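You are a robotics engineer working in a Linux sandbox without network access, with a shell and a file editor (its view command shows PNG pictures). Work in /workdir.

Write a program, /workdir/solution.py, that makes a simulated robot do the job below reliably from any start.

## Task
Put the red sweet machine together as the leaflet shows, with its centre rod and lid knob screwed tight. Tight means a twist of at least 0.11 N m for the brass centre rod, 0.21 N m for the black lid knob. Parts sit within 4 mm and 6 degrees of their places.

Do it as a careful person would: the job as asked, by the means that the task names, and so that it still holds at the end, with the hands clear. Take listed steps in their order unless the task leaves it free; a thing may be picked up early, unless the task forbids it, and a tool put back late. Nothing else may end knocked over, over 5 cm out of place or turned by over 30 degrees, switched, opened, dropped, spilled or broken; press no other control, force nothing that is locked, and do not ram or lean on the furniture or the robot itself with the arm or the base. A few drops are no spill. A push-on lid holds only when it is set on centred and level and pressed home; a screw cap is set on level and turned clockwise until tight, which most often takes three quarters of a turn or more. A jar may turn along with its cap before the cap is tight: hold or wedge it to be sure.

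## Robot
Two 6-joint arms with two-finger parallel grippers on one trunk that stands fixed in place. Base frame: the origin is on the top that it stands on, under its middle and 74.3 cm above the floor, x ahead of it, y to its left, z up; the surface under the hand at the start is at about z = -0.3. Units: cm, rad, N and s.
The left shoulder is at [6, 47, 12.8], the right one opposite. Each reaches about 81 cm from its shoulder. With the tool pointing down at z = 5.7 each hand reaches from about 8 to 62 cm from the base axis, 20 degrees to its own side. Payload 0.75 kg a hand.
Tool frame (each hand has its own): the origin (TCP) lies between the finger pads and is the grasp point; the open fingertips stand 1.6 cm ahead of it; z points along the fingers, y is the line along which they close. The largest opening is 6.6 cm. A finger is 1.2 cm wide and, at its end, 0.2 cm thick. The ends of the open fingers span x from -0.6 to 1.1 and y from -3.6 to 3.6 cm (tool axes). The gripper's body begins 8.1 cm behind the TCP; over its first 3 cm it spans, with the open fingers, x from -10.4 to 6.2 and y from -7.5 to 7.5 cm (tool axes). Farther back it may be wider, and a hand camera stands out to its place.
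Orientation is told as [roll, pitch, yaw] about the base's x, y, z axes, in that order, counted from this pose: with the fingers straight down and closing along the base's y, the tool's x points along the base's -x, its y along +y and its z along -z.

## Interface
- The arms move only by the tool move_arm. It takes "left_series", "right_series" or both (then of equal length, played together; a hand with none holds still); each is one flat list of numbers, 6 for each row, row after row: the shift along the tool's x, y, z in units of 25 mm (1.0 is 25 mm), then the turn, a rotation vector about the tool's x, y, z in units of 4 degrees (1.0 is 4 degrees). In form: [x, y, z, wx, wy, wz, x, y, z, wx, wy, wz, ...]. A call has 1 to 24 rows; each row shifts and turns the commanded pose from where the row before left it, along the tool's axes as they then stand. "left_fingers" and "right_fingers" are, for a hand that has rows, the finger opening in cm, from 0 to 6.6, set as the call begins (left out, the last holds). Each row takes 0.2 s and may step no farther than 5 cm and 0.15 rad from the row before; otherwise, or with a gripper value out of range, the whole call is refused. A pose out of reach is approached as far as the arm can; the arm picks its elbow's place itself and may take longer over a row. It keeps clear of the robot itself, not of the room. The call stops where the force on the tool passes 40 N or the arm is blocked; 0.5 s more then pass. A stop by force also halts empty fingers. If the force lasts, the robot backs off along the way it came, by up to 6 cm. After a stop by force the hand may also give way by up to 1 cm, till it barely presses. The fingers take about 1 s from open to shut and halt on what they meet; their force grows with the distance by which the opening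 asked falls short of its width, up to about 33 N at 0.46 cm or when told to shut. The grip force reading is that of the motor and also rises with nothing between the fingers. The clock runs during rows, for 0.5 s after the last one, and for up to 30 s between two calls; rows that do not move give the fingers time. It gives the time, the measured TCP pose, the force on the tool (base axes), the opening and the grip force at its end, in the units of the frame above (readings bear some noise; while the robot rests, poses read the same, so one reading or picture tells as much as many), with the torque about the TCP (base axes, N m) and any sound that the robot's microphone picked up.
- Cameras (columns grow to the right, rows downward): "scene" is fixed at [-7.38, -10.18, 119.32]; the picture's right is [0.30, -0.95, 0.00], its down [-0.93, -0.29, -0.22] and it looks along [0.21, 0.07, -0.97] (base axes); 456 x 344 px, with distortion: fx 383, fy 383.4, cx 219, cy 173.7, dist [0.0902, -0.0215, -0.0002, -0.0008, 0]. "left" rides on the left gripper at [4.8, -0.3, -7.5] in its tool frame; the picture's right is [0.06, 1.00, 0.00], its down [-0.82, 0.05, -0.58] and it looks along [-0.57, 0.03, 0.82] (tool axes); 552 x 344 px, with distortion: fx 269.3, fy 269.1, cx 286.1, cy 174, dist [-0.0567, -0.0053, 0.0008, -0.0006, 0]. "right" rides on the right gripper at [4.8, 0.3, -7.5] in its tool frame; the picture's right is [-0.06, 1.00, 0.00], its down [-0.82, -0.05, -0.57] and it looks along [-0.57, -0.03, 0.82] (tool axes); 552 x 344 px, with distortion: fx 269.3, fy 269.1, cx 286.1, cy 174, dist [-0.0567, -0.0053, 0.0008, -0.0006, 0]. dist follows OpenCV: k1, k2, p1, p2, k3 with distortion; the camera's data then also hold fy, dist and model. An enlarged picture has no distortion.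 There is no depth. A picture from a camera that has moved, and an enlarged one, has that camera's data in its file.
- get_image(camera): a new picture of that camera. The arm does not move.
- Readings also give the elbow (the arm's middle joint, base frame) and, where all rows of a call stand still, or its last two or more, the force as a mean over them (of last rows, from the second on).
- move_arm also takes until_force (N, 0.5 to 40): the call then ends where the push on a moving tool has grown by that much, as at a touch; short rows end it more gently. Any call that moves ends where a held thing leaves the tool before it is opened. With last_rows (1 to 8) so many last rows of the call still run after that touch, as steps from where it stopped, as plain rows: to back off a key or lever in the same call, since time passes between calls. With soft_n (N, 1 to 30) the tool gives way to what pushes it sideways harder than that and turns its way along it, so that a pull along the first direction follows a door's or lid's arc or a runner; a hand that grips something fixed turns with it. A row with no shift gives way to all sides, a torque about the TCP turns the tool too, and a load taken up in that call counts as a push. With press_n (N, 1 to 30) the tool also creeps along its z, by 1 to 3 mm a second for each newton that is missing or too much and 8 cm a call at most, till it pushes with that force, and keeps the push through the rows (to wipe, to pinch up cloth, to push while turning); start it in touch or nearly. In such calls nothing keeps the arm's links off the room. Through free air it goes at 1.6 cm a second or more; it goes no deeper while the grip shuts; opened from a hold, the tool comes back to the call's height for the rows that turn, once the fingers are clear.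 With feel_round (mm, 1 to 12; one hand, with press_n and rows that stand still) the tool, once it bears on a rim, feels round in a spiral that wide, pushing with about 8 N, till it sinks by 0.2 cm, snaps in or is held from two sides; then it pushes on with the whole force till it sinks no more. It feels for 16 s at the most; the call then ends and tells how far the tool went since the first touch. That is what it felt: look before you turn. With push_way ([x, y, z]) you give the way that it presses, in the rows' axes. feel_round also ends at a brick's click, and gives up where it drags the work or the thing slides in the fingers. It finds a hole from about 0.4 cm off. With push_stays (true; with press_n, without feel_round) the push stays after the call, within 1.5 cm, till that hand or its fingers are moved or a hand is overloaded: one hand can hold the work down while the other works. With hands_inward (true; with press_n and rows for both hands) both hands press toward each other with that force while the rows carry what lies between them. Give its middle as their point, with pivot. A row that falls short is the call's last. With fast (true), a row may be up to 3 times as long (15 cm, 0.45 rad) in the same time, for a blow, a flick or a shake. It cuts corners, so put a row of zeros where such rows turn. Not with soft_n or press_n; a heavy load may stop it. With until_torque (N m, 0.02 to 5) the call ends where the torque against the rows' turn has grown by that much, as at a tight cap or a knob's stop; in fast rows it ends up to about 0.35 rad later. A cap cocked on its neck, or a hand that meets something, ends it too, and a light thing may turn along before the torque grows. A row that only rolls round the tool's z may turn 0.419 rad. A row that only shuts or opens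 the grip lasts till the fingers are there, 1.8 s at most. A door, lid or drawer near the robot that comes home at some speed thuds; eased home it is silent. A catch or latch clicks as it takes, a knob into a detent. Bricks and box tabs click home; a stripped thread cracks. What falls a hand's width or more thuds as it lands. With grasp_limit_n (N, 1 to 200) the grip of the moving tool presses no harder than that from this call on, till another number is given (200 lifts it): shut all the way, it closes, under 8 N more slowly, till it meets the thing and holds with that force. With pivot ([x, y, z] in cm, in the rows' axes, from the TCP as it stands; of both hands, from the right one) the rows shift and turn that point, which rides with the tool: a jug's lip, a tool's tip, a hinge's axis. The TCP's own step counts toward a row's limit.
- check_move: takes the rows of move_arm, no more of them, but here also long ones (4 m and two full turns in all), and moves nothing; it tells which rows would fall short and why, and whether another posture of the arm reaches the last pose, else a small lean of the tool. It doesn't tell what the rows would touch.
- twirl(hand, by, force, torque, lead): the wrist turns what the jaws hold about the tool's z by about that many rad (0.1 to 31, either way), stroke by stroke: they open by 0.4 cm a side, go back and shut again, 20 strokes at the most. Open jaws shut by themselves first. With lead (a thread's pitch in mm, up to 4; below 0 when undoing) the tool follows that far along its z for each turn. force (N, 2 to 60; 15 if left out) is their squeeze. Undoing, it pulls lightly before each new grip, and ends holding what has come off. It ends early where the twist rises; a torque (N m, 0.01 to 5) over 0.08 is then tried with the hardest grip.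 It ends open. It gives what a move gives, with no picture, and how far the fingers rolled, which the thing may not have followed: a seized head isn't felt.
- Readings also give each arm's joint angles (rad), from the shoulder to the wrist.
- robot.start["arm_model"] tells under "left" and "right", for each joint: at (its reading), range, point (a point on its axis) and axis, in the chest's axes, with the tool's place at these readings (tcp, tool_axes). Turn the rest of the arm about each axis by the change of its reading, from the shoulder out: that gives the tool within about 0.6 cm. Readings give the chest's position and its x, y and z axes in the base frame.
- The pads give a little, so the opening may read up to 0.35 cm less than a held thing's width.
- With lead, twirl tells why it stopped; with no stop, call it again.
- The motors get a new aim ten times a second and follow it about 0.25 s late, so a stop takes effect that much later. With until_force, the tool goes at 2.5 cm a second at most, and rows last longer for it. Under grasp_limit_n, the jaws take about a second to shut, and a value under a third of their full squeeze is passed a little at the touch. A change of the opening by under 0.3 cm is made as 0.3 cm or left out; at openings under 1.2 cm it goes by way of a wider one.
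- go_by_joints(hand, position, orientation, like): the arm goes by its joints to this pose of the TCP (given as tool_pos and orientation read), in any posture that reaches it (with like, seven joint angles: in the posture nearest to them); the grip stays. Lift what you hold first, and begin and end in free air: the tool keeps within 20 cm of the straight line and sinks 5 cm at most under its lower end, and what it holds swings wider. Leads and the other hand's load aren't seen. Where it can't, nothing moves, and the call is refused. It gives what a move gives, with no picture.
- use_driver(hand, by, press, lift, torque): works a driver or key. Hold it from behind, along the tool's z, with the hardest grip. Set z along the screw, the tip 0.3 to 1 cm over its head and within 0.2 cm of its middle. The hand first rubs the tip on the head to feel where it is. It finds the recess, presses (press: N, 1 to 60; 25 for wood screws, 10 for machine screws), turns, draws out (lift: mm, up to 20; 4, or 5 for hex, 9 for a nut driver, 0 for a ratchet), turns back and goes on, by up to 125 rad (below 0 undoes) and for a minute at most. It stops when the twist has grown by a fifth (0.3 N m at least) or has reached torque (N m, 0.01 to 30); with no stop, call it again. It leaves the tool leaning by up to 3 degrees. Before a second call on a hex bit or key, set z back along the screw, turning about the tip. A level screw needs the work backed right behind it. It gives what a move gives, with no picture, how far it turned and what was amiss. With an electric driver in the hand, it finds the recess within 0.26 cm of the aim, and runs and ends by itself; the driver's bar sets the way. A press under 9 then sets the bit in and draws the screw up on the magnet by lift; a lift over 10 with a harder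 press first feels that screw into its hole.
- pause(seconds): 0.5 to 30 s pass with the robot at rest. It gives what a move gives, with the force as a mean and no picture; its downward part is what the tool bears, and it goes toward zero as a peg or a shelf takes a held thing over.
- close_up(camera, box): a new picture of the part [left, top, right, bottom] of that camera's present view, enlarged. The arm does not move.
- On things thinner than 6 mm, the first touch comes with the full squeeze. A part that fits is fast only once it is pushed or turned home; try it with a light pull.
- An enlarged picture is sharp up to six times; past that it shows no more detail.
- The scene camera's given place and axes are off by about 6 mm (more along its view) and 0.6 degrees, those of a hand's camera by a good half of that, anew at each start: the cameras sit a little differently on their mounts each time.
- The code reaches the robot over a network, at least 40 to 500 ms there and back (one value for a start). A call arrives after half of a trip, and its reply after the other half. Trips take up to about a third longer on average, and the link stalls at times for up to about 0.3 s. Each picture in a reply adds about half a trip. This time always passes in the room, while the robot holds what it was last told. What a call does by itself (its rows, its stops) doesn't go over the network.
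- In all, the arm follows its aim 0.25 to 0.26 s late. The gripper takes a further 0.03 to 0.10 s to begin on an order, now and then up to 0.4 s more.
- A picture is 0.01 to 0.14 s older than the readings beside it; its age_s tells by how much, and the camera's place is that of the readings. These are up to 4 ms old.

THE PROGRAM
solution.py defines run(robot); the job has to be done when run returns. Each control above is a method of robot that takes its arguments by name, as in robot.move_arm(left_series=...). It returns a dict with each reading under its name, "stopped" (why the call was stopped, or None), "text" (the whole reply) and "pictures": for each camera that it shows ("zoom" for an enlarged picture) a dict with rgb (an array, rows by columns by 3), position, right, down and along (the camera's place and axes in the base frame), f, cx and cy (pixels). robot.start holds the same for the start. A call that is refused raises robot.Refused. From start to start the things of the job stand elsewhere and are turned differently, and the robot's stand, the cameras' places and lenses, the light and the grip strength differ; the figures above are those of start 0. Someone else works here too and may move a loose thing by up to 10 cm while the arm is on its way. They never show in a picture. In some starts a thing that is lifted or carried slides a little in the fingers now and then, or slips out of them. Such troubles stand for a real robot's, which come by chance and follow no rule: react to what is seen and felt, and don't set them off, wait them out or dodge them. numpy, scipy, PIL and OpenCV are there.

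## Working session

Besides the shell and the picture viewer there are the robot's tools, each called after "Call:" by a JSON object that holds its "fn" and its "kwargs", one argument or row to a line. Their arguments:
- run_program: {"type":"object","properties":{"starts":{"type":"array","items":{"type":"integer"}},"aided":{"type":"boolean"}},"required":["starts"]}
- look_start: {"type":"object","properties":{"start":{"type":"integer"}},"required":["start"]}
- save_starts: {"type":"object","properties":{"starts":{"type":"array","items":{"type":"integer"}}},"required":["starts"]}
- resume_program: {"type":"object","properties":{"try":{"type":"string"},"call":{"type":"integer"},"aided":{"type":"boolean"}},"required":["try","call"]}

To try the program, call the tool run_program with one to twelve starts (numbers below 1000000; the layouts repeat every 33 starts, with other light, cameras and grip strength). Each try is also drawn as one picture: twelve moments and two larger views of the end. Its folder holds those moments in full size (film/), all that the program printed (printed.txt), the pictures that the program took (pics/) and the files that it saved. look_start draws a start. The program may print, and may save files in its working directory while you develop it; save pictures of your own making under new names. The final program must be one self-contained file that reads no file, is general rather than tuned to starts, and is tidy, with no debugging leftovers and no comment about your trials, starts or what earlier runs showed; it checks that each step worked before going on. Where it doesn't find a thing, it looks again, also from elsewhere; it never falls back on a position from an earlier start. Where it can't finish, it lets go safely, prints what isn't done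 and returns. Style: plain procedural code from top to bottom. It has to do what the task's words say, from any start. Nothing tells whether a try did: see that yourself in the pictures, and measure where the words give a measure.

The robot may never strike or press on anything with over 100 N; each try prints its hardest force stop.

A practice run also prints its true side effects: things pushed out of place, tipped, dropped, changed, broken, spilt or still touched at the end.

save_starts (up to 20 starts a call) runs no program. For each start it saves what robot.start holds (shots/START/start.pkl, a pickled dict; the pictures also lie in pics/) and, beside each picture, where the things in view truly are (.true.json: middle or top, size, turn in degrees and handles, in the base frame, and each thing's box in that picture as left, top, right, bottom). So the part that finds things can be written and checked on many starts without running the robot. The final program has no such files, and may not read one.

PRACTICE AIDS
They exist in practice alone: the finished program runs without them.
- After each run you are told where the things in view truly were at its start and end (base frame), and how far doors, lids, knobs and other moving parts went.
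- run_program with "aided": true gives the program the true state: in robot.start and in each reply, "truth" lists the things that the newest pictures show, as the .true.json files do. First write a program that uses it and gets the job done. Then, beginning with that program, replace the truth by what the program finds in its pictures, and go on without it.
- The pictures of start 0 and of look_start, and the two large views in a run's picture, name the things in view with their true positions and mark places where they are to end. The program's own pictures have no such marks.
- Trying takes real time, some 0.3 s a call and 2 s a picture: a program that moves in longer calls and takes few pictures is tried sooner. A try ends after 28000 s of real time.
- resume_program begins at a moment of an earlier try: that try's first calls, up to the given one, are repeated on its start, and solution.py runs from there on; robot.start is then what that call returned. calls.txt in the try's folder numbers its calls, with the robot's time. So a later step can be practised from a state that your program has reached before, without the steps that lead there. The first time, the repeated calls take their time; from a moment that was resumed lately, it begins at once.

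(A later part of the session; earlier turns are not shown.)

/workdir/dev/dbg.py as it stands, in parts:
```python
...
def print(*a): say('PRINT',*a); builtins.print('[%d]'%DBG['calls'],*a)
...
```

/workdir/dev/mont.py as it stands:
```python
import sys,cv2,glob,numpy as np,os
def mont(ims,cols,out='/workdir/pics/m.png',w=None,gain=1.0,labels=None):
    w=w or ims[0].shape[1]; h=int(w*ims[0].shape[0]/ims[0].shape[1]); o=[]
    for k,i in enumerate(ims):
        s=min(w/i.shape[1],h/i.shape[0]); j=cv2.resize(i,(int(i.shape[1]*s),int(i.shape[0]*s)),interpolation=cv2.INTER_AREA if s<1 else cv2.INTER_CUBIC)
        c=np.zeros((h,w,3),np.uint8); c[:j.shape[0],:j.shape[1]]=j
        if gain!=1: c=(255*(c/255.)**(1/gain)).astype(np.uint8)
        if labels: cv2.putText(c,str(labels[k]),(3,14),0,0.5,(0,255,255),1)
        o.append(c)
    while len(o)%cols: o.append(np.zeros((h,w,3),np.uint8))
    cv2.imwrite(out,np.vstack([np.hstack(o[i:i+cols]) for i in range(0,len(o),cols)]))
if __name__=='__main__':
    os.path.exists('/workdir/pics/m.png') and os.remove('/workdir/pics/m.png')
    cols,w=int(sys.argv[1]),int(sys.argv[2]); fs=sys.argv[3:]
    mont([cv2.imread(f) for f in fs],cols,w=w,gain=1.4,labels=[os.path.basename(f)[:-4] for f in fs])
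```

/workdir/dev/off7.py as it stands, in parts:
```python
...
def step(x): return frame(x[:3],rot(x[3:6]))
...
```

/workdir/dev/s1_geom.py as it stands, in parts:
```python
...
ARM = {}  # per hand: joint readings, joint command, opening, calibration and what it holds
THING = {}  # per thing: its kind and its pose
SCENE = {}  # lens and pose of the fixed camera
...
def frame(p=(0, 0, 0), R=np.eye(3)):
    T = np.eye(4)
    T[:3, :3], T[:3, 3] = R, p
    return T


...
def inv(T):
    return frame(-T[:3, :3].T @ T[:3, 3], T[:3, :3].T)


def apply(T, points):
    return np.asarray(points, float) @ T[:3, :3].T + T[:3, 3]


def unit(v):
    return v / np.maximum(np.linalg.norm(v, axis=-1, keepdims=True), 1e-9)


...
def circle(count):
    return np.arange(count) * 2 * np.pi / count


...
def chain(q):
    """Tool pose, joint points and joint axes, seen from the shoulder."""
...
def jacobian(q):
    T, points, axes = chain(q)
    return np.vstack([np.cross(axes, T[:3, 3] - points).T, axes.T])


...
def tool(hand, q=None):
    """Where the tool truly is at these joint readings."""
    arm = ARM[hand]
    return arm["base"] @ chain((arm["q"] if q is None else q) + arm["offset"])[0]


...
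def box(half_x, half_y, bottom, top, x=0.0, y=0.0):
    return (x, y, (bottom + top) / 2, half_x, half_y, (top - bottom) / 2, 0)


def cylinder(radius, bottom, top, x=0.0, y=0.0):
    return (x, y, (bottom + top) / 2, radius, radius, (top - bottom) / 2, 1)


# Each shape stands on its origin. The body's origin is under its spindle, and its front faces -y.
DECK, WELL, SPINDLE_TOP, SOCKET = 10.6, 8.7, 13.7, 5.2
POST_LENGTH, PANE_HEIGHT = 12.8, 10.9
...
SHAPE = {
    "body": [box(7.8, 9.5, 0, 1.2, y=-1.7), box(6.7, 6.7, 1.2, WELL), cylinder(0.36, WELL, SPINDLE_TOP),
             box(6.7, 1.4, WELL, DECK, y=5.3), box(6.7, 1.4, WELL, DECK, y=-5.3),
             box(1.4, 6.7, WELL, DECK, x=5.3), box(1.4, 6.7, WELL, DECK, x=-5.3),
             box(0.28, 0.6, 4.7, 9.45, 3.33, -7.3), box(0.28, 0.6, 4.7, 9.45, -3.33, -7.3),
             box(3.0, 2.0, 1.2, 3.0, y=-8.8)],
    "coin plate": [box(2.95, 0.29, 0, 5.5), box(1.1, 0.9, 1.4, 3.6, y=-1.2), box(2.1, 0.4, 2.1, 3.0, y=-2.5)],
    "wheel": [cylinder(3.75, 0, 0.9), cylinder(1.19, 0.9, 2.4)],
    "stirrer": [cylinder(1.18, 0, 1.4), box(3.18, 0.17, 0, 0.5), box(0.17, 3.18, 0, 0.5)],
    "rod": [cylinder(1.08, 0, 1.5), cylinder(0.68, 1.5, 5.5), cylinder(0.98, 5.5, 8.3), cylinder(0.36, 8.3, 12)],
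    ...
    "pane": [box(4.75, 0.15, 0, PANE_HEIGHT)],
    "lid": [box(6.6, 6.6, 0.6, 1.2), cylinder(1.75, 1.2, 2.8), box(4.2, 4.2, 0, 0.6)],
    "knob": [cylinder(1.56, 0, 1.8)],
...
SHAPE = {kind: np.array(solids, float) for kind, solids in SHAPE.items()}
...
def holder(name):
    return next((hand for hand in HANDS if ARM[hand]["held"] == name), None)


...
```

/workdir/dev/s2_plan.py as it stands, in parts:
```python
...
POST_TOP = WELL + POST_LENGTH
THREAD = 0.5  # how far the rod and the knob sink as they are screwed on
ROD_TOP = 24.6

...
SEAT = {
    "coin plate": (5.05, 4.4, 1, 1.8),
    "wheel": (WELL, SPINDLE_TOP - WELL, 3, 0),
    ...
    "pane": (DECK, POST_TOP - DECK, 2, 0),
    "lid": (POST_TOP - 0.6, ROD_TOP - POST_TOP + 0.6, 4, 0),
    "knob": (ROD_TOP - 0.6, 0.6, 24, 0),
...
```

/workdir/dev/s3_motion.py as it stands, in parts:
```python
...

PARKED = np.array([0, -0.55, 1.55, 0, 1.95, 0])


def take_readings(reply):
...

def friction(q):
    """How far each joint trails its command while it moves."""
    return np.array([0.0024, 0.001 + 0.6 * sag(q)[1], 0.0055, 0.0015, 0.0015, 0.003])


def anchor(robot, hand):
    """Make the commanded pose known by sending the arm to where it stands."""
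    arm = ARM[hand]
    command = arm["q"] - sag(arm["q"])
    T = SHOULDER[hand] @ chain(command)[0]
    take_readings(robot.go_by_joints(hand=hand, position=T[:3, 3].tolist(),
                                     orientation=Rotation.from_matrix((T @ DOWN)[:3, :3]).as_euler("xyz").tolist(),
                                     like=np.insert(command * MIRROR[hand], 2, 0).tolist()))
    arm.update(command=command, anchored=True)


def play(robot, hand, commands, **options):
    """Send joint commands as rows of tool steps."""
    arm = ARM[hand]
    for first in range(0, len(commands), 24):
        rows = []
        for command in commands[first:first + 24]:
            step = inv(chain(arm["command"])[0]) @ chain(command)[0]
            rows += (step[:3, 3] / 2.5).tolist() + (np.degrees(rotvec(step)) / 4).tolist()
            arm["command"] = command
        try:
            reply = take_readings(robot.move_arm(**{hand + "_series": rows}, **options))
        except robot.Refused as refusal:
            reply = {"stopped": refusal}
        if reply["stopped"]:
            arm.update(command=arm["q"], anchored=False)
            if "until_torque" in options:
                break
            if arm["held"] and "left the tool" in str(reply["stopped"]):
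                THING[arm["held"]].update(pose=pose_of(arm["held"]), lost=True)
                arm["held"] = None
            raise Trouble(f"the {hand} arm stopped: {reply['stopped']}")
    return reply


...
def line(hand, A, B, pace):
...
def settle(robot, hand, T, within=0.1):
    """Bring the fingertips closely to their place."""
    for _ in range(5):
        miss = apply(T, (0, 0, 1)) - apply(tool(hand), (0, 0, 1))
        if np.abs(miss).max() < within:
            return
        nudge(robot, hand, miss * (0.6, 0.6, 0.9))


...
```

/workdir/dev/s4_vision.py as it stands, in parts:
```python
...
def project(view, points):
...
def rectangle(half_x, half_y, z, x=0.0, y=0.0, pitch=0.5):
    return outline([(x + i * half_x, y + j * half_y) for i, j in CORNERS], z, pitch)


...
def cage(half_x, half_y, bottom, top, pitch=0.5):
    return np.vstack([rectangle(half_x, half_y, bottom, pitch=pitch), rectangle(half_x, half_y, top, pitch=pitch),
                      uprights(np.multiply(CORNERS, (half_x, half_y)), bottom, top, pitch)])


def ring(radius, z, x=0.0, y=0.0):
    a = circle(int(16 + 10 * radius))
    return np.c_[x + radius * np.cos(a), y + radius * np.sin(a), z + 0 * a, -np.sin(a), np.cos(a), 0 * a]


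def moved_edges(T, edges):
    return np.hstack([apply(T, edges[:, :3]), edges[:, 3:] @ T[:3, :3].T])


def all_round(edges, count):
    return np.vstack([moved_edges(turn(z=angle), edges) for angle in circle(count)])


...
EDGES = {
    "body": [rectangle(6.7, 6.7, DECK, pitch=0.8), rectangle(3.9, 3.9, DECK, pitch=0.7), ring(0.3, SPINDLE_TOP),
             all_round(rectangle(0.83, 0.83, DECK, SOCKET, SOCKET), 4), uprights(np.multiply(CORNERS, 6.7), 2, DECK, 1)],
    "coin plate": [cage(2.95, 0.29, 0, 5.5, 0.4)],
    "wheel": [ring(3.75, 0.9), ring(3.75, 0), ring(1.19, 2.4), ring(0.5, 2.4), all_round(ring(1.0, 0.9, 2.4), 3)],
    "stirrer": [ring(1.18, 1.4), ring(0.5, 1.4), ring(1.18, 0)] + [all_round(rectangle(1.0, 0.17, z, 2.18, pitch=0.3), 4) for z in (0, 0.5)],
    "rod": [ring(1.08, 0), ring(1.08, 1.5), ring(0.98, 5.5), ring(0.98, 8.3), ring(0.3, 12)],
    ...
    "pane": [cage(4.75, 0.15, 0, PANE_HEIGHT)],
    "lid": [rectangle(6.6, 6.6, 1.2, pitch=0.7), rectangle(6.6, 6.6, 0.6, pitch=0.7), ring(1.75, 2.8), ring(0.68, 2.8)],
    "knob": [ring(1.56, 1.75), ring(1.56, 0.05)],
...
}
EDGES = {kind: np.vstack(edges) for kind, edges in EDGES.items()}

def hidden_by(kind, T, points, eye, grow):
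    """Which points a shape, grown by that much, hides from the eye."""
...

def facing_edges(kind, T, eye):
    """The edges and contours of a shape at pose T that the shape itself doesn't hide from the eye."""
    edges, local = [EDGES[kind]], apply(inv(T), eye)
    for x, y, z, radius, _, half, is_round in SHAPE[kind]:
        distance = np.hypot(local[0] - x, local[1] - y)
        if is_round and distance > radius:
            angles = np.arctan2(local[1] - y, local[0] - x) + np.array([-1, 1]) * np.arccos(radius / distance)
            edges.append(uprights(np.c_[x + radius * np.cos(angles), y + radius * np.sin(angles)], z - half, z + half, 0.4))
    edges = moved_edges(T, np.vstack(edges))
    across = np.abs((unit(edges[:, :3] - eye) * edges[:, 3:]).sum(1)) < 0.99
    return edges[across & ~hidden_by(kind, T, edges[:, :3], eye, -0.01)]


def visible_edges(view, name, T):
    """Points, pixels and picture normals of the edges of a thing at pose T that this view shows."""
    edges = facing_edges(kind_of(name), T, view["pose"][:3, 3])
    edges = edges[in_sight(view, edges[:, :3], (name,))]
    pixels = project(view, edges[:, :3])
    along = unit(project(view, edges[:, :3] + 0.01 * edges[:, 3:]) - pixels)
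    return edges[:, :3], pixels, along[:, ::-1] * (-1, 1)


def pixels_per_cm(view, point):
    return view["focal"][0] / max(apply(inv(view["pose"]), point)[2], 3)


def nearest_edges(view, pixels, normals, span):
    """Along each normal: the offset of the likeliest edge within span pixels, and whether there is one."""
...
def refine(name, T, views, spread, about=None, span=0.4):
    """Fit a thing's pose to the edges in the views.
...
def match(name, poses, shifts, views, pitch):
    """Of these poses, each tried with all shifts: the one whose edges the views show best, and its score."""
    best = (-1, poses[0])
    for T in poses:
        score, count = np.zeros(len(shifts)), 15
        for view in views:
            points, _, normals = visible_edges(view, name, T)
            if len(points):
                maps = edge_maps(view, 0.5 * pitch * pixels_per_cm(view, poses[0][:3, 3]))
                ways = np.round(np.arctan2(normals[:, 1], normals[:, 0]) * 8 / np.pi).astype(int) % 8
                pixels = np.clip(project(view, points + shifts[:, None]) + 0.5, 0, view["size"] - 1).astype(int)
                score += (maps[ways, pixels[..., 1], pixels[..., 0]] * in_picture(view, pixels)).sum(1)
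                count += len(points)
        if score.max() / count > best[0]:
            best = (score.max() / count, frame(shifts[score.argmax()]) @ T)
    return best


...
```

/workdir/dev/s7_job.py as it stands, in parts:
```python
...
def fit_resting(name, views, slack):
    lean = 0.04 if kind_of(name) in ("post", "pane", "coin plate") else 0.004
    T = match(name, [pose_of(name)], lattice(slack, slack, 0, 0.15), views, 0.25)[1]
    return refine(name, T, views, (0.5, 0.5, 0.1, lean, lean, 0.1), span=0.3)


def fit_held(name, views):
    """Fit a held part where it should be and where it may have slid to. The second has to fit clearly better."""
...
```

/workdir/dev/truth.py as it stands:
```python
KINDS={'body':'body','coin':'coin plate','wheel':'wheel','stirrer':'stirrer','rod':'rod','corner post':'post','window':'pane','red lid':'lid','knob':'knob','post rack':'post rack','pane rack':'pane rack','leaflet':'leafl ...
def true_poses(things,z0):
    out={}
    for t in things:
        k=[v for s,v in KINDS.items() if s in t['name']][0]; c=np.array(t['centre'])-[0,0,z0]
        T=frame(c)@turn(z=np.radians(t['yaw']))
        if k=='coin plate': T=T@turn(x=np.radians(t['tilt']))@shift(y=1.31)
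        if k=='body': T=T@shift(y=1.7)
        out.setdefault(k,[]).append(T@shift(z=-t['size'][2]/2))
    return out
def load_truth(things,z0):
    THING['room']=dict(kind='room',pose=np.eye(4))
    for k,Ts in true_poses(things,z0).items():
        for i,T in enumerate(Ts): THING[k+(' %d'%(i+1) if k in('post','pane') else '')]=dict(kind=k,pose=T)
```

View /workdir/pics/m.png

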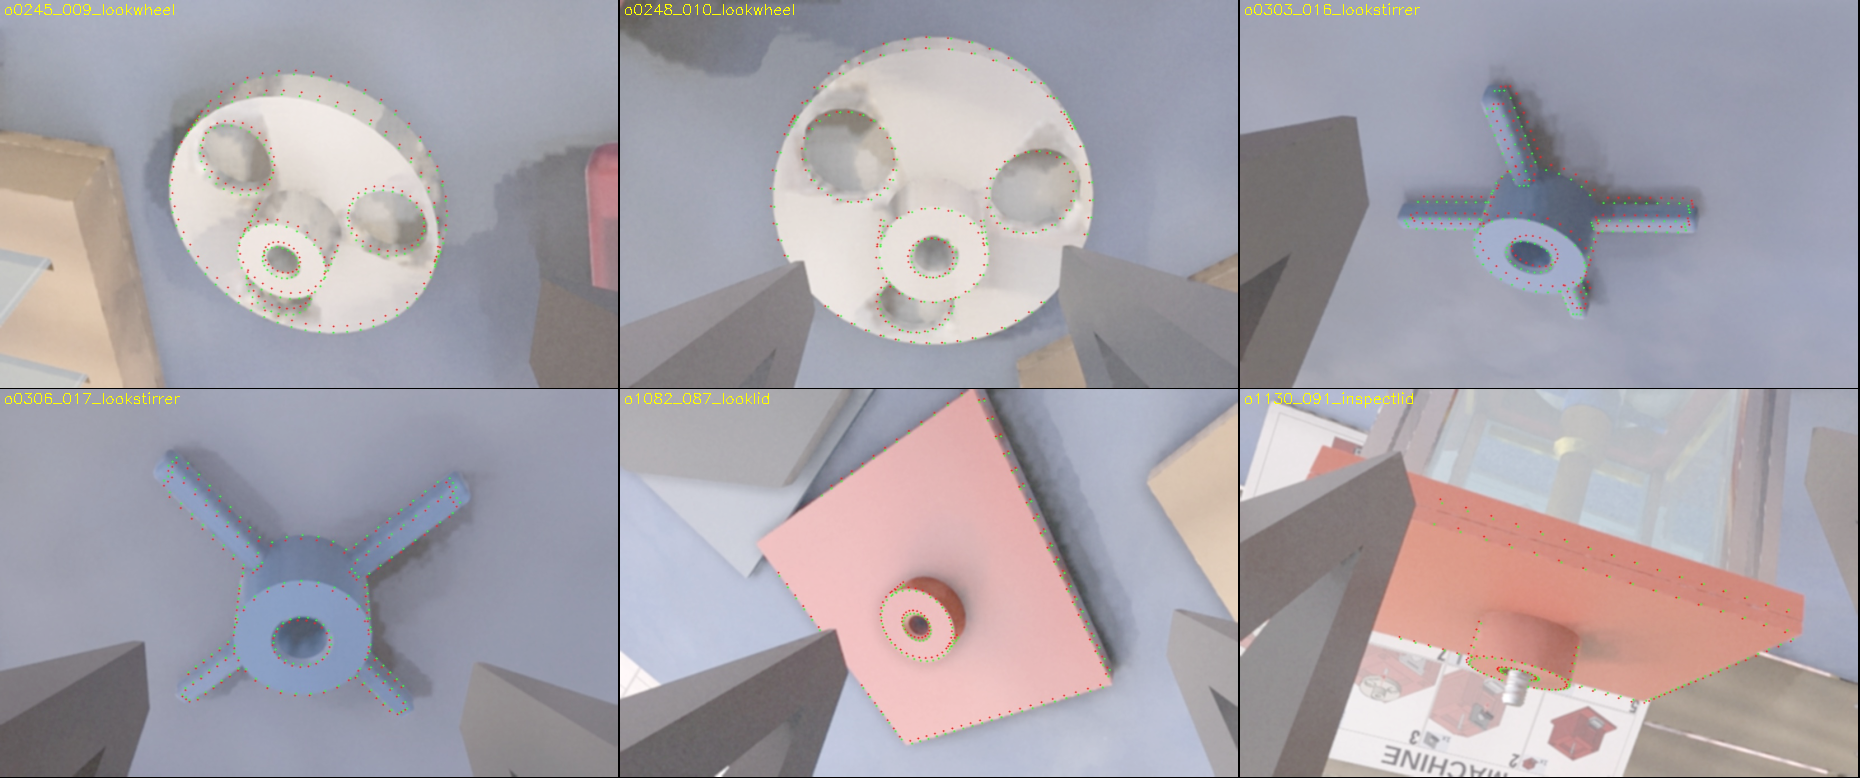

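```bash
cd /workdir/dev && cat > off.py <<'E'
"""offline helpers: exec this, then load(dumpfile) -> name, views, truth, B"""
import glob,pickle,sys,time,json,os
for f in sorted(glob.glob('s[0-9]_*.py'))+['truth.py']: exec(compile(open(f).read(),f,'exec'))
from mont import mont
np.set_printoptions(suppress=True,linewidth=200,precision=2)
def revive(v):
    rgb=cv2.imdecode(v['rgb'],1)
    return dict(v,rgb=rgb,tone=cv2.GaussianBlur(16*np.sqrt(rgb.astype(np.float32)+4),(0,0),0.8))
def load(f):
    name,views,a,t,s,truth,B=pickle.load(open(f,'rb'))
    for d,n in ((ARM,a),(THING,t),(SCENE,s)): d.clear(); d.update(n)
    return name,[revive(v) for v in views],truth,B
def drawn(view,items,k=2):
    im=cv2.resize(np.clip(view['tone']*1.05,0,255).astype(np.uint8)[...,::-1],None,fx=k,fy=k,interpolation=cv2.INTER_CUBIC).copy()
    for name,T,col in items:
        for p in visible_edges(view,name,T)[1]: cv2.circle(im,tuple(int(v) for v in ((p+.5)*k-.5)*8),10,col,-1,cv2.LINE_AA,3)
    return im
E
cat > a.py <<'E'
exec(open('off.py').read())
import copy
data={}
for f in sorted(glob.glob('../runs/0[23][09]_start*/d*_[rhi]*.pkl')):
    name=pickle.load(open(f,'rb'))[0]
    if name in('wheel','rod','knob','lid','stirrer'): data.setdefault(name,[]).append(f)
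print({k:len(v) for k,v in data.items()})
# per edge group: solve radial + vertical correction by regression on residuals
groups={'wheel':dict(top=ring(3.75,.9),bot=ring(3.75,0),hub=ring(1.19,2.4),hole=ring(.5,2.4),hubfoot=ring(1.19,.9),pock=all_round(ring(1.0,.9,2.4),3)),
 'stirrer':dict(hub=ring(1.18,1.4),hole=ring(.5,1.4),bot=ring(1.18,0)),
 'lid':dict(top=rectangle(6.6,6.6,1.2),bot=rectangle(6.6,6.6,0),hub=ring(1.75,2.8),hole=ring(.68,2.8),hole2=ring(.45,2.55),hubfoot=ring(1.75,1.2)),
 'rod':dict(a=ring(1.08,0),b=ring(1.08,1.5),c=ring(.98,5.5),d=ring(.98,8.3),e=ring(.3,12)),
 'knob':dict(top=ring(1.56,1.75),bot=ring(1.56,.05))}
SHAPE['lid']=np.array([box(6.6,6.6,0,1.2),cylinder(1.75,1.2,2.8)]); EDGES['lid']=np.vstack([groups['lid'][k] for k in('top','bot','hub','hole')])
for name,fs in data.items():
    rows={g:[] for g in groups[name]}; tot={g:0 for g in groups[name]}; sh=[]
    for f in fs:
        _,views,truth,B=load(f); E=EDGES[name]
        fit=fit_held(name,views) if holder(name) else fit_resting(name,views,1); sh.append(fit['share'])
        if fit['share']<.5: continue
        for v in views:
            EDGES[name]=E; T=refine(name,fit['pose'],[v],(.15,.15,.1,.01,.01,.01),span=.25)['pose']
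            for g,e in groups[name].items():
                EDGES[name]=e; pts,pix,nor=visible_edges(v,name,T)
                loc=apply(inv(T),pts); k=np.abs(loc[:,2]-e[0,2])<1e-4; pts,pix,nor,loc=pts[k],pix[k],nor[k],loc[k]
                if not len(pts): continue
                s=pixels_per_cm(v,T[:3,3]); off,found=nearest_edges(v,pix,nor,max(.2*s,2.5)); tot[g]+=len(pts)
                rad=unit(loc*(1,1,0))
                ex=0*rad
                if g=='pock': a=np.round(np.arctan2(loc[:,1],loc[:,0])/(2*np.pi/3))*2*np.pi/3; ex=np.c_[np.cos(a),np.sin(a),0*a]; rad=unit(loc*(1,1,0)-2.4*ex)
                J=[((project(v,apply(T,loc+.01*d))-pix)*nor).sum(1)*100/s for d in(rad,np.array([0,0,1.]),ex)]
                rows[g]+=list(np.c_[np.array(J).T,off/s][found])
        EDGES[name]=E
    print(name,np.array(sh))
    for g,r in rows.items():
        r=np.array(r); x=least_squares(lambda x:np.r_[r[:,:3]@x-r[:,3],.02*x],np.zeros(3),loss='cauchy',f_scale=.02).x
        print('  ',g,'dr,dz,dc',x.round(3),'inl %.2f'%((np.abs(r[:,:3]@x-r[:,3])<.032).sum()/tot[g]),tot[g])
E
python3 a.py
```

```text
{'wheel': 12, 'stirrer': 12, 'rod': 12, 'lid': 4, 'knob': 4}
wheel [0.66 0.61 0.63 0.56 0.6  0.55 0.63 0.61 0.66 0.6  0.61 0.57]
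   top dr,dz,dc [-0.01  0.04 -0.  ] inl 0.75 978
   bot dr,dz,dc [ 0. -0.  0.] inl 0.86 386
   hub dr,dz,dc [ 0.   -0.02  0.  ] inl 0.85 500
   hole dr,dz,dc [ 0.03 -0.01  0.  ] inl 0.69 393
   hubfoot dr,dz,dc [ 0.    0.07 -0.  ] inl 0.76 278
   pock dr,dz,dc [-0.    0.02  0.06] inl 0.54 1355
stirrer [0.65 0.63 0.74 0.62 0.78 0.79 0.81 0.78 0.66 0.65 0.65 0.64]
   hub dr,dz,dc [ 0.01  0.   -0.  ] inl 0.93 498
   hole dr,dz,dc [ 0.02  0.01 -0.  ] inl 0.61 395
   bot dr,dz,dc [ 0. -0. -0.] inl 0.91 150
rod [0.75 0.8  0.67 0.74 0.83 0.82 0.74 0.81 0.82 0.7  0.72 0.74]
   a dr,dz,dc [ 0.01 -0.09 -0.  ] inl 0.78 303
   b dr,dz,dc [0.01 0.04 0.  ] inl 0.80 451
   c dr,dz,dc [-0.01  0.02 -0.  ] inl 0.80 273
   d dr,dz,dc [-0.  0. -0.] inl 0.67 478
   e dr,dz,dc [-0.   -0.01  0.  ] inl 0.75 406
lid [0.9  0.78 0.88 0.92]
   top dr,dz,dc [ 0.   -0.01 -0.  ] inl 0.96 563
   bot dr,dz,dc [ 0.    0.01 -0.  ] inl 0.98 219
   hub dr,dz,dc [ 0.05  0.   -0.  ] inl 0.79 198
   hole dr,dz,dc [0.01 0.01 0.  ] inl 0.67 138Traceback (most recent call last):
  File "/workdir/dev/a.py", line 36, in <module>
    r=np.array(r); x=least_squares(lambda x:np.r_[r[:,:3]@x-r[:,3],.02*x],np.zeros(3),loss='cauchy',f_scale=.02).x
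                     ~~~~~~~~~~~~~^^^^^^^^^^^^^^^^^^^^^^^^^^^^^^^^^^^^^^^^^^^^^^^^^^^^^^^^^^^^^^^^^^^^^^^^^^^^^^
    return func(*args, **kwargs)
    vector_fun = VectorFunction(
        fun_wrapped,
    ...<6 lines>...
        workers=workers
    )
    self._update_fun()
    ~~~~~~~~~~~~~~~~^^
    self.f = self.fun_wrapped(xp_copy(self.x))
             ~~~~~~~~~~~~~~~~^^^^^^^^^^^^^^^^^
    return np.atleast_1d(self.fun(x))
                         ~~~~~~~~^^^
    return self.f(x, *self.args, **self.kwargs)
           ~~~~~~^^^^^^^^^^^^^^^^^^^^^^^^^^^^^^
  File "/workdir/dev/a.py", line 36, in <lambda>
    r=np.array(r); x=least_squares(lambda x:np.r_[r[:,:3]@x-r[:,3],.02*x],np.zeros(3),loss='cauchy',f_scale=.02).x
                                                  ~^^^^^^
IndexError: too many indices for array: array is 1-dimensional, but 2 were indexed
```

```bash
cd /workdir/runs && for s in 7 23 12; do echo == $s; grep -E "SCREW|stroke" 030_start$s/log.txt | sed -e 's/the torque against the turn//' | cut -c1-150 | sed -e 's/\[(\[.*//' | head -20; done
```

```text
== 7
[402] SCREW rod right 0 58
[417]   stroke 5.69 None [-0.2, 0.12, 0.03] [3.4, 7.7, 6.5] 1.91 
[429]   stroke 5.69 None [-0.01, -0.31, 0.04] [1.7, 4.8, 0.9] 1.91 
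[443]   stroke 5.69 None [0.12, 0.04, 0.04] [-6.2, -11.0, -1.3] 1.91 
[457]   stroke 5.70 None [-0.22, 0.31, 0.0] [2.5, 4.9, 7.4] 1.91 
[470]   stroke 2.90 stopped in row 8 (right hand): the torque grew by the amount asked; th [-0.02, -0.01, -0.2] [-0.7, -2.1, 0.0] 1.91 
[482]   stroke 0.05 stopped in row 4 (right hand): the torque grew by the amount asked; th [-0.06, -0.06, -0.21] [-2.3, 0.2, 1.8] 1.91 
[1180] SCREW knob right 0 57
[1192]   stroke 5.60 None [-0.18, 0.11, 0.07] [0.4, 2.0, 3.0] 2.96 
[1205]   stroke 5.60 None [-0.12, -0.04, 0.05] [3.2, 6.1, 3.3] 3.04 
[1213]   stroke 5.59 None [-0.32, -0.19, 0.01] [7.2, 15.8, 6.2] 2.93 
[1221]   stroke 5.60 None [-0.2, 0.05, 0.04] [4.7, 11.3, 2.2] 2.96 
[1231]   stroke 3.77 stopped in row 16 (right hand): the torque grew by the amount asked; t [-0.1, -0.02, -0.2] [0.2, -1.9, -0.8] 2.93 
[1244]   stroke 2.71 stopped in row 6 (right hand): the torque grew by the amount asked; th [0.25, -0.01, -0.13] [-2.0, -2.6, 0.8] 2.96 
[1255]   stroke 0.05 stopped in row 3 (right hand): the torque grew by the amount asked; th [0.15, -0.12, -0.28] [-1.5, -1.2, -0.5] 3.07 
== 23
[299] SCREW rod left 8 58
[314]   stroke 5.71 None [-0.08, 0.16, 0.02] [-4.1, 9.0, 1.6] 1.91 
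[328]   stroke 5.70 None [-0.16, -0.06, 0.06] [-7.0, 13.4, -0.4] 1.91 
[338]   stroke 5.71 None [-0.3, -0.12, 0.02] [-7.8, 16.1, -1.1] 1.91 
[352]   stroke 5.71 None [-0.35, -0.1, 0.05] [-9.1, 15.7, -3.3] 1.91 
[366]   stroke 5.70 None [-0.42, -0.01, 0.1] [-0.2, 5.0, -5.8] 1.24 
[380]   stroke 5.70 None [0.21, 0.21, 0.13] [6.2, -12.4, 10.3] 1.92 
[389]   stroke 5.43 stopped in row 9 (left hand): the held thing left the tool; the comman [0.59, 0.14, 0.11] [7.7, -14.4, 4.1] 0.0 
[403]   stroke 5.64 stopped in row 11 (left hand): the held thing left the tool; the comma [0.29, 0.02, 0.03] [5.6, -11.6, 0.8] 0.0 
[414]   stroke 5.70 None [-0.38, -0.05, 0.18] [-2.5, 4.1, 0.7] 1.47 
[422] SCREW rod left -8 58
[436]   stroke 5.63 None [0.27, 0.07, 0.16] [6.1, -12.0, 3.8] 1.91 
[450]   stroke 5.64 None [0.23, 0.06, 0.17] [6.2, -13.3, 3.4] 1.92 
[460]   stroke 5.63 None [0.31, 0.02, 0.22] [5.6, -12.2, 4.0] 1.92 
[470]   stroke 5.63 None [0.1, -0.08, 0.18] [4.2, -8.9, 1.1] 1.91 
[479]   stroke 5.63 None [0.19, -0.06, 0.19] [5.0, -10.4, 3.1] 1.92 
[488]   stroke 5.63 None [0.1, -0.06, 0.22] [4.7, -10.6, 2.4] 1.92 
[497]   stroke 5.63 None [0.17, -0.02, 0.2] [4.7, -10.3, 3.1] 1.92 
[510]   stroke 5.63 None [0.08, -0.12, 0.19] [3.3, -6.6, 1.1] 1.92 
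[524]   stroke 5.62 None [0.21, 0.05, 0.21] [6.1, -12.7, 3.3] 1.92 
== 12
[295] SCREW rod left 0 57
[307]   stroke 5.60 None [0.13, 0.14, 0.03] [2.3, -2.6, 5.7] 1.89 
[317]   stroke 5.60 None [0.03, 0.22, 0.06] [6.6, -7.8, -1.3] 1.89 
[325]   stroke 5.59 None [0.11, 0.2, 0.04] [2.5, -4.6, -2.8] 1.93 
[337]   stroke 5.60 None [0.22, 0.23, 0.06] [1.4, -1.0, 4.0] 1.93 
[345]   stroke 2.84 stopped in row 6 (left hand): the torque grew by the amount asked; the [-0.3, 0.05, -0.24] [-0.4, 2.2, 0.6] 1.89 
[356]   stroke 5.58 None [0.27, 0.39, 0.17] [16.0, -16.6, 5.4] 0.84 
[366]   stroke 5.56 None [0.08, 0.25, 0.33] [11.5, -14.4, 4.3] 1.5 
[379]   stroke 5.57 None [0.14, 0.26, 0.29] [-1.4, 1.8, 1.4] 1.93 
[387]   stroke 5.57 None [-0.01, -0.06, 0.29] [0.1, -1.4, 2.6] 1.93 
[395]   stroke 5.58 None [0.12, 0.04, 0.28] [-0.4, -2.5, 2.8] 1.93 
[403] SCREW rod left 0 57
[415]   stroke 5.58 None [0.06, 0.07, 0.19] [14.1, -13.5, 1.7] 0.98 
[423]   stroke 5.57 None [0.13, 0.2, 0.26] [1.6, -2.6, 5.0] 1.93 
[431]   stroke 3.25 stopped in row 10 (left hand): the held thing left the tool; the comma [-0.32, -0.2, -0.04] [-1.7, 5.1, 1.7] 0.0 
[447] SCREW rod left 0 58
[455] SCREW rod left 0 58
[463] SCREW rod left 0 58
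[471] SCREW rod left 0 58
[479] SCREW rod left 0 58
```

```bash
cd /workdir/dev && mkdir -p old && cp s[0-9]_*.py dbg.py old/ && cat > ed.py <<'E'
def sub(f,*pairs):
    s=open(f).read()
    for a,b in zip(pairs[::2],pairs[1::2]):
        assert s.count(a)==1,(f,a,s.count(a)); s=s.replace(a,b)
    open(f,'w').write(s)
def redef(f,name,new):
    """replace the top-level def"""
    import re
    s=open(f).read(); m=re.search(r'^def %s\(.*?(?=^\S|\Z)'%name,s,re.S|re.M); assert m,(f,name)
    open(f,'w').write(s[:m.start()]+(new.strip('\n')+'\n\n\n' if new else '')+s[m.end():])
E
cat > a.py <<'E'
from ed import *
sub('s1_geom.py','= 10.6, 8.7, 13.7, 5.2','= 10.5, 8.7, 13.7, 5.2',
 '[cylinder(3.75, 0, 0.9), cylinder(1.19, 0.9, 2.4)]','[cylinder(3.75, 0, 0.95), cylinder(1.19, 0.95, 2.4)]',
 '[cylinder(1.18, 0, 1.4), box(3.18, 0.17, 0, 0.5), box(0.17, 3.18, 0, 0.5)]','[cylinder(1.19, 0, 1.4), box(3.4, 0.14, 0.16, 0.44), box(0.14, 3.4, 0.16, 0.44)]',
 '[box(6.6, 6.6, 0.6, 1.2), cylinder(1.75, 1.2, 2.8), box(4.2, 4.2, 0, 0.6)]','[box(6.6, 6.6, 0, 1.2), cylinder(1.8, 1.2, 2.8)]')
sub('s2_plan.py','ROD_TOP = 24.6','ROD_TOP, LID_FOOT = 24.6, 20.7','(5.05, 4.4, 1, 1.8)','(5.0, 4.4, 1, 1.8)',
 '(POST_TOP - 0.6, ROD_TOP - POST_TOP + 0.6, 4, 0)','(LID_FOOT, ROD_TOP - LID_FOOT, 4, 0)')
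f='s4_vision.py'
redef(f,'stroke','''
def stroke(a, b, pitch=0.5, radius=0.0):
    """Edge samples along a line: rows of point, direction and the signed radius of a rod whose contour is meant."""
    a, b = np.array(a, float), np.array(b, float)
    count = int(np.linalg.norm(b - a) / pitch) + 2
    points = a + (b - a) * (np.arange(count)[:, None] + 0.75) / (count + 0.5)
    return np.hstack([points, np.tile(np.r_[unit(b - a), radius], (count, 1))])


def contours(a, b, radius):
    return np.vstack([stroke(a, b, 0.4, side * radius) for side in (-1, 1)])
''')
sub(f,'-np.sin(a), np.cos(a), 0 * a]','-np.sin(a), np.cos(a), 0 * a, 0 * a]',
 'edges[:, 3:] @ T[:3, :3].T])','edges[:, 3:6] @ T[:3, :3].T, edges[:, 6:]])',
 '0.01 * edges[:, 3:])','0.01 * edges[:, 3:6])',
 '[ring(3.75, 0.9), ring(3.75, 0), ring(1.19, 2.4), ring(0.5, 2.4), all_round(ring(1.0, 0.9, 2.4), 3)]','[ring(3.75, 0.95), ring(3.75, 0), ring(1.19, 2.4), ring(0.55, 2.4), all_round(ring(1.0, 0.95, 2.5), 3)]',
 '[ring(1.18, 1.4), ring(0.5, 1.4), ring(1.18, 0)] + [all_round(rectangle(1.0, 0.17, z, 2.18, pitch=0.3), 4) for z in (0, 0.5)]','[ring(1.19, 1.4), ring(0.55, 1.4), ring(1.19, 0), all_round(contours((1.2, 0, 0.3), (3.3, 0, 0.3), 0.2), 4)]',
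 '[rectangle(6.6, 6.6, 1.2, pitch=0.7), rectangle(6.6, 6.6, 0.6, pitch=0.7), ring(1.75, 2.8), ring(0.68, 2.8)]','[cage(6.6, 6.6, 0, 1.2, 0.7), ring(1.8, 2.8), ring(0.68, 2.8)]',
 'EDGES = {kind: np.vstack(edges) for kind, edges in EDGES.items()}','''EDGES = {kind: np.vstack(edges + [contours((x, y, z - half), (x, y, z + half), radius)
                                  for x, y, z, radius, _, half, is_round in SHAPE[kind] if is_round])
         for kind, edges in EDGES.items()}''')
redef(f,'facing_edges','''
def facing_edges(kind, T, eye):
    """The edges and contours of a shape at pose T that the shape itself doesn't hide from the eye."""
    edges = moved_edges(T, EDGES[kind])
    points, ways, radii = edges[:, :3], edges[:, 3:6], edges[:, 6:]
    side = np.cross(ways, eye - points)
    distance = np.linalg.norm(side, axis=1, keepdims=True)
    across = distance[:, 0] > np.maximum(0.14 * np.linalg.norm(eye - points, axis=1), np.abs(radii[:, 0]))
    sine = np.clip(radii / (distance + 1e-9), -1, 1)
    points += radii * (np.sqrt(1 - sine ** 2) * unit(side) + sine * np.cross(unit(side), ways))
    return edges[across & ~hidden_by(kind, T, points, eye, -0.01)]
''')
E
python3 a.py && cat > a.py <<'E'
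exec(open('off.py').read())
data={}
for f in sorted(glob.glob('../runs/0[23][09]_start*/d*_[rhi]*.pkl')):
    name=pickle.load(open(f,'rb'))[0]
    if name in('wheel','rod','knob','stirrer'): data.setdefault(name,[]).append(f)
def ev(name):
    sh=[]
    for f in data[name]:
        _,views,truth,B=load(f); fit=fit_held(name,views) if holder(name) else fit_resting(name,views,.6); sh.append(fit['share'])
    return np.round(np.mean(sh),3)
for n in data: print(n,ev(n))
for z,r in ((.3,.2),(.4,.2),(.5,.2),(.3,.25),(.4,.25),(.5,.25),(.4,.22)):
    SHAPE['stirrer'][1:,2]=z
    EDGES['stirrer']=np.vstack([ring(1.19, 1.4), ring(0.55, 1.4), ring(1.19, 0), all_round(contours((1.2, 0, z), (3.3, 0, z), r), 4),contours((0,0,0),(0,0,1.4),1.19)]); print(z,r,ev('stirrer'))
for c,r,h,z in ((2.5,1,.55,1),(2.5,1.05,.55,.95),(2.45,1,.55,.95),(2.5,.95,.55,.95),(2.5,1,.5,.95),(2.55,1,.55,.95)):
    SHAPE['wheel']=np.array([cylinder(3.75, 0, z), cylinder(1.19, z, 2.4)])
    EDGES['wheel']=np.vstack([ring(3.75, z), ring(3.75, 0), ring(1.19, 2.4), ring(h, 2.4), all_round(ring(r, z, c), 3),contours((0,0,0),(0,0,z),3.75),contours((0,0,z),(0,0,2.4),1.19)]); print(c,r,h,z,ev('wheel'))
E
python3 a.py
```

```text
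wheel 0.764
stirrer 0.695
rod 0.761
knob 0.767
0.3 0.2 0.695
0.4 0.2 0.702
0.5 0.2 0.668
0.3 0.25 0.753
0.4 0.25 0.612
0.5 0.25 0.619
0.4 0.22 0.659
2.5 1 0.55 1 0.779
2.5 1.05 0.55 0.95 0.687
2.45 1 0.55 0.95 0.745
2.5 0.95 0.55 0.95 0.702
2.5 1 0.5 0.95 0.735
2.55 1 0.55 0.95 0.689
```

```bash
cd /workdir/dev && sed -i -e 's/^for z,r in .*/for z,r in ((.25,.25),(.25,.22),(.28,.25),(.3,.28),(.25,.28),(.22,.22)):/' -e 's/^for c,r,h,z in .*/for c,r,h,z in ((2.45,1,.55,1),(2.47,1,.58,1),(2.5,1,.6,1)):/' -e '/^for n in data/d' a.py && python3 a.py
```

```text
0.25 0.25 0.837
0.25 0.22 0.728
0.28 0.25 0.797
0.3 0.28 0.767
0.25 0.28 0.827
0.22 0.22 0.726
2.45 1 0.55 1 0.754
2.47 1 0.58 1 0.734
2.5 1 0.6 1 0.719
```

```bash
cd /workdir/dev && cat > a.py <<'E'
from ed import *
sub('s1_geom.py','[cylinder(3.75, 0, 0.95), cylinder(1.19, 0.95, 2.4)]','[cylinder(3.75, 0, 1), cylinder(1.19, 1, 2.4)]',
 'box(3.4, 0.14, 0.16, 0.44), box(0.14, 3.4, 0.16, 0.44)','box(3.4, 0.17, 0.08, 0.42), box(0.17, 3.4, 0.08, 0.42)')
sub('s4_vision.py','ring(3.75, 0.95)','ring(3.75, 1)','ring(1.0, 0.95, 2.5)','ring(1, 1, 2.5)','(1.2, 0, 0.3), (3.3, 0, 0.3), 0.2)','(1.2, 0, 0.25), (3.3, 0, 0.25), 0.26)',
 '''    best = (-1, poses[0])
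''','''    best = (-1, poses[0])
    squares = (shifts ** 2).sum(1)
''','''        if score.max() / count > best[0]:
            best = (score.max() / count, frame''','''        score *= (1 - 0.2 * squares / (squares.max() + 0.1)) / count
        if score.max() > best[0]:
            best = (score.max(), frame''')
f='s3_motion.py'
sub(f,'PARKED = np.array([0, -0.55, 1.55, 0, 1.95, 0])\n','PARKED = np.array([0, -0.55, 1.55, 0, 1.95, 0])\nSTIFFNESS = np.array([4300, 26500, 22700, 7800, 3700, 1000])  # N cm per rad\n',
 'arm["q"] - sag(arm["q"])','arm["q"] - give(arm["q"])[0]','''            if "until_torque" in options:
                break
''','')
redef(f,'friction','')
redef(f,'sag','''
def give(q):
    """How far each joint sags under the arm's weight, and how far it trails its command while it moves."""
    T, points, axes = chain(q)
    spans = T[:3, 3] + points[3] - 2 * points
    spans[1] += points[2]
    levers = -np.cross(axes, spans)[:, 2] / 100
    return (levers * (0, 0.0165, 0.015, 0.055, 0.025, 0),
            np.abs(levers) * (0, 0.0117, 0.0115, 0, 0, 0) + (0.0018, 0.0001, 0.0001, 0.0015, 0.0023, 0.003))
''')
redef(f,'follow','''
def follow(robot, hand, path, press=0.0, **options):
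    """Run through joint readings, leading each joint by what it loses to weight and friction. press is a push downward in N."""
    arm = ARM[hand]
    if not arm["anchored"]:
        anchor(robot, hand)
    start = turning_point = arm["q"]
    commands = []
    for q in path:
        sag, friction = give(q)
        push = -press * jacobian(q)[2] / STIFFNESS
        moved = np.abs(q - turning_point) > 0.0008
        arm["way"] = np.where(moved, np.sign(q - turning_point), np.where(np.abs(push) > 0.001, np.sign(push), arm["way"]))
        turning_point = np.where(moved, q, turning_point)
        commands.append(q - sag + arm["way"] * friction * arm["drag"] + arm["trim"] + push)
    reply = play(robot, hand, commands, **options)
    if not press:
        lag = 0.15 * (np.abs(path[-1] - start) > 0.02) * np.clip(path[-1] - arm["q"], -0.006, 0.006)
        arm["trim"] = np.clip(arm["trim"] + lag, -0.008, 0.008)
        arm["drag"] = np.clip(arm["drag"] + lag * arm["way"] / friction, 0.7, 1.3)
    return reply
''')
redef(f,'nudge','''
def nudge(robot, hand, step, free=False):
    """Shift the command without turning it. A tiny roll to and fro makes the arm take up even the smallest step.

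    Where the tool is free, a shoulder that has to turn back is first led through most of its friction.
    """
    arm = ARM[hand]
    command = arm["command"].copy()
    if free:
        sag, friction = give(arm["q"])
        wanted = np.linalg.lstsq(jacobian(arm["q"]), np.r_[step, 0, 0, 0])[0]
        lead = np.sign(wanted) * (command - arm["q"] + sag - arm["trim"])
        command += np.sign(wanted) * np.maximum(0.5 * friction - lead, 0) * (np.abs(wanted) > 0.001) * SLACK
    now = tool(hand, command)
    commands = line(hand, now, frame(step) @ now, 0.3)
    return play(robot, hand, commands + [commands[-1] + (0, 0, 0, 0, 0, 0.0014), commands[-1]])


SLACK = np.array([0, 1, 0, 0, 0, 0])
''')
sub(f,'nudge(robot, hand, miss * (0.6, 0.6, 0.9))','nudge(robot, hand, miss * (0.6, 0.6, 0.8), free=True)')
E
python3 a.py; cat e9.py; cat e_lib.py | head -30; ls ../runs/030_start7/state* | head -3
```

```text
def run(robot):
    robot=Spy(robot); wake(robot)
    THING['leaflet']=dict(kind='leaflet',pose=upright(57,0,-np.pi/2))
    for h in HANDS: park(robot,h)
    for h in HANDS:
        n=0
        while n<22:
            T=frame(DICE.uniform((5,-50,24),(48,50,38)))@turn(z=DICE.uniform(-3.2,3.2))@turn(y=DICE.uniform(-.9,.9))@DOWN
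            if strain(h,[T,shift(z=-2)@T])==np.inf or clearance(h,joints(h,T))<5 or (n%2 and joints(h,T)[2]>1): continue
            n+=1; travel(robot,h,joints(h,T))
            glide(robot,h,shift(z=-2)@T,pace=.3); glide(robot,h,T,pace=.3); glide(robot,h,shift(z=-.4)@T,pace=.3)
            for i in range(2): nudge(robot,h,(0,0,-.3))
        park(robot,h)
def hover(robot,kind,place):
    names=[n for n,t in THING.items() if t['kind']==kind and not t.get('fitted')]; ways=ways_to_place(kind,place)
    ps=[(plan_direct(n,THING[n]['pose'],ways),n) for n in names]; (c,hand,i,goal),name=min([p for p in ps if p[0]],key=lambda p:p[0][0])
    g=GRASPS[kind][i]; arm=ARM[hand]; say('PLAN',name,hand,g['tilt'],c)
    travel(robot,OTHER[hand],PARKED); set_fingers(robot,hand,OPEN,1)
    pick(robot,hand,name,g)
    _,entry,_,short=SEAT[kind]; top=max(entry,DECK-goal[2,3])+HOVER
    B=THING['body']['pose']
    travel(robot,hand,joints(hand,shift(z=top)@B@goal@inv(arm['grip'])))
    check_grip(robot,hand); B=body_from_here(robot,hand)
    arm['job']=(name,g,goal,B); checkpoint('hover '+name); return hand
def insert(robot,hand):
    arm=ARM[hand]; name,g,goal,B=arm['job']; kind=THING[name]['kind']; _,entry,_,short=SEAT[kind]
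    for dx,dy in [(0,0),(0,0),(0,.12),(0,-.12),(.12,0),(-.12,0)]:
        G=B@goal@shift(dx,dy); glide(robot,hand,shift(z=entry+1.2)@G@inv(arm['grip']),pace=.4); glide(robot,hand,shift(z=entry+.8)@G@inv(arm['grip']),pace=.2)
        if lower(robot,hand,G,entry,max(entry-.8,0))[2]<entry-.45:
            z=lower(robot,hand,G,99,short+.8,.6)[2]
            if z<short+1: z=lower(robot,hand,G,99,short-.5*(short==0),.3)[2]
            return z<short+.8
def screw(robot,hand,limit):
    arm=ARM[hand]; name,g,goal,B=arm['job']; z0=z=(inv(B@goal)@pose_of(name))[2,3]; total=0
    def at(q6):
        T=shift(z=z)@B@goal; q=joints(hand,T@inv(arm['grip'])); return joints(hand,T@turn(z=q[5]-q6)@inv(arm['grip']))
    while total<40:
        q6=arm['q'][5]; o=[]
        while q6<2.5:
            d=min(.6,2.6-q6); path=[]
            for i in range(int(d/.12)+1): q6+=d/(int(d/.12)+1); path.append(at(q6))
            total+=d; z=z0-total/6.28*.125
            r=follow(robot,hand,path,learn=False); o.append('%.2f/%d'%(r[hand+'_wrist_torque'][2],1000*(arm['q'][5]-arm['command'][5])))
../runs/030_start7/state_1080.pkl
../runs/030_start7/state_1130.pkl
../runs/030_start7/state_1180.pkl
```

```bash
cd /workdir/runs && tail -32 030_start23/log.txt | cut -c1-330
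```

```text
[1053]   low 
[1060]   low (-15 -17 11.16|9)(-7 -4 11.12|9)(-5 -3 10.85|7)(-10 -6 10.56|9)(-7 -4 10.33|-2)(0 -1 10.11|8)(-4 -2 10.01|8)
[1076]   low (-9 -4 9.30|8)(-14 -4 8.78|5)(-20 -6 8.18|6)(-20 -8 7.58|6)(-25 -7 6.99|3)(-28 -12 6.43|6)(-34 -15 5.81|5)(-40 -16 5.16|3)(-37 -13 4.57|4)(-37 -17 3.97|0)(-35 -19 3.35|4)(-28 -20 2.72|4)(-28 -23 2.19|4)(-27 -30 1.70|4)(-28 -29 1.19|4)(-29 -28 0.48|2)
[1080]   low (-28 -28 0.45|6)(-29 -28 0.46|3)(-27 -23 0.45|9)(-21 -20 0.45|10)
[1082]   low 
[1090]   low (-39 -23 11.62|-7)(-16 -14 11.57|-7)(-2 -4 11.59|2)(8 0 11.32|5)(6 0 10.80|7)(11 1 10.38|8)(18 5 10.17|7)(17 8 9.65|8)
[1106]   low (13 5 8.78|7)(14 5 8.17|8)(1 0 7.67|3)(5 2 7.02|6)(-4 1 6.34|6)(-4 3 5.79|6)(-10 1 5.17|3)(-17 0 4.60|4)(-16 0 3.93|4)(-25 -4 3.45|0)(-19 -6 2.81|4)(-18 -4 2.12|1)(-20 -3 1.62|3)(-24 -2 1.06|3)(-26 -2 0.82|4)(-24 0 0.72|1)
[1111]   low (-25 -1 0.45|3)(-25 0 0.41|6)(-20 1 0.40|8)(-13 3 0.39|6)(2 1 0.34|10)
[1121] inspect pane 3 bo:0.84/116 bo:0.82/92 pa:0.86/99 (0.04 0.24 -0.27|-0.7 0.6 -0.1) TRUE [ 0.01 -5.21 15.95] yaw 0 tilt 0  err [-0.    0.    0.15]
[1121]   off goal (-0.00 -0.01 0.05|0.0 0.0 -0.2)
[1121] CHECKPOINT pane t=0 real=3421
[1121] PICK pane 4 left tilt 8 [0.  0.  8.6]
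[1123] look pane 4 pa:0.75/77 pa:0.78/80 (0.96 -0.25 0.06|-1.9 0.0 0.6) TRUE [-31.48  10.5    6.05] yaw 9 tilt 2  err [ 0.99 -0.19  0.06]
[1126] look pane 4 pa:0.55/100 pa:0.30/25 (-0.00 -0.00 0.00|0.0 -0.0 -0.0) TRUE [-31.48  10.5    6.05] yaw 9 tilt 2  err [ 0.99 -0.19  0.06]
[1126] PRINT Trying again: the pane 4 isn't where it was
[1140] LOST pane 4 [41.63 32.7   0.  ] [{'name': 'yellow-edged window pane', 'centre': [28.5, -2.0, 15.2], 'size': [9.5, 0.3, 10.9], 'yaw': 176.0, 'tilt': 0, 'foot_top_z': [9.8, 20.7]}, {'name': 'yellow-edged window pane', 'centre': [34.0, 2.9, 15.2], 'size': [9.5, 0.3, 10.9], 'yaw': -94.0, 'tilt': 0, 'foot_top_z': [9.8, 20.7]},
[1140] PICK pane 4 left tilt 8 [0.  0.  8.6]
[1142] look pane 4 pa:0.63/40 pa:0.63/40 (0.07 0.16 -0.02|-1.3 0.3 0.0) TRUE [-31.48  10.5    6.05] yaw 9 tilt 2  err [ 0.04  0.17 -0.02]
[1145] look pane 4 pa:0.74/112 pa:0.88/78 (0.03 -0.05 -0.02|-1.1 0.2 -0.2) TRUE [-31.48  10.5    6.05] yaw 9 tilt 2  err [ 0.07  0.12 -0.04]
[1151]   settled (0.00 -0.08 -0.00|1.0 0.3 -0.6)
[1152]   width 0.2
[1163] hold pane 4 bo:0.72/75 bo:0.72/76 bo:0.71/75 bo:0.81/84 bo:0.80/53 pa:0.82/240 pa:0.80/236 (0.06 -0.04 0.25|-0.2 -0.7 0.3) TRUE [-5.4  -0.77 27.25] yaw 90 tilt 1  err [0.02 0.05 0.07]
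[1164]   low 
[1167]   low (-64 39 10.54|11)(-62 35 10.54|8)(-57 34 10.52|14)
[1168]   low 
[1172]   low (-40 45 10.20|6)(-40 41 10.21|9)(-41 45 10.22|10)(-38 43 10.22|13)
[1187]   low (-14 52 9.67|13)(26 76 9.25|14)(58 93 8.90|11)(106 114 8.34|15)(148 138 7.71|10)(175 163 7.04|10)(200 177 6.39|12)(222 197 5.53|11)(236 199 4.96|10)(246 212 4.15|8)(248 220 3.38|6)(242 230 2.60|5)(236 237 2.02|5)(242 227 1.62|7)(-48 71 0.61|1)
[1192]   low (-58 89 0.32|3)(-54 91 0.13|2)(-63 94 -0.25|2)(-59 93 -0.42|3)(-58 93 -0.64|3)
[1202] inspect pane 4 bo:0.79/99 bo:0.66/70 bo:0.66/69 bo:0.78/87 bo:0.78/87 bo:0.76/85 pa:0.22/16 (0.00 0.00 0.00|0.0 0.0 0.0) TRUE [-6.2  -3.15 15.25] yaw -35 tilt 90  err [0.12 2.6  0.18]
[1202]   off goal (0.00 -0.01 -0.20|0.1 0.1 0.7)
[1202] PRINT Trying again: the pane 4 isn't in its place
[1220] LOST pane 4 [28.81  9.25  0.  ] [{'name': 'yellow-edged window pane', 'centre': [28.4, -2.0, 15.2], 'size': [9.5, 0.3, 10.9], 'yaw': 176.0, 'tilt': 0, 'foot_top_z': [9.8, 20.7]}, {'name': 'yellow-edged window pane', 'centre': [34.0, 2.9, 15.2], 'size': [9.5, 0.3, 10.9], 'yaw': -94.0, 'tilt': 0, 'foot_top_z': [9.8, 20.7]},
```

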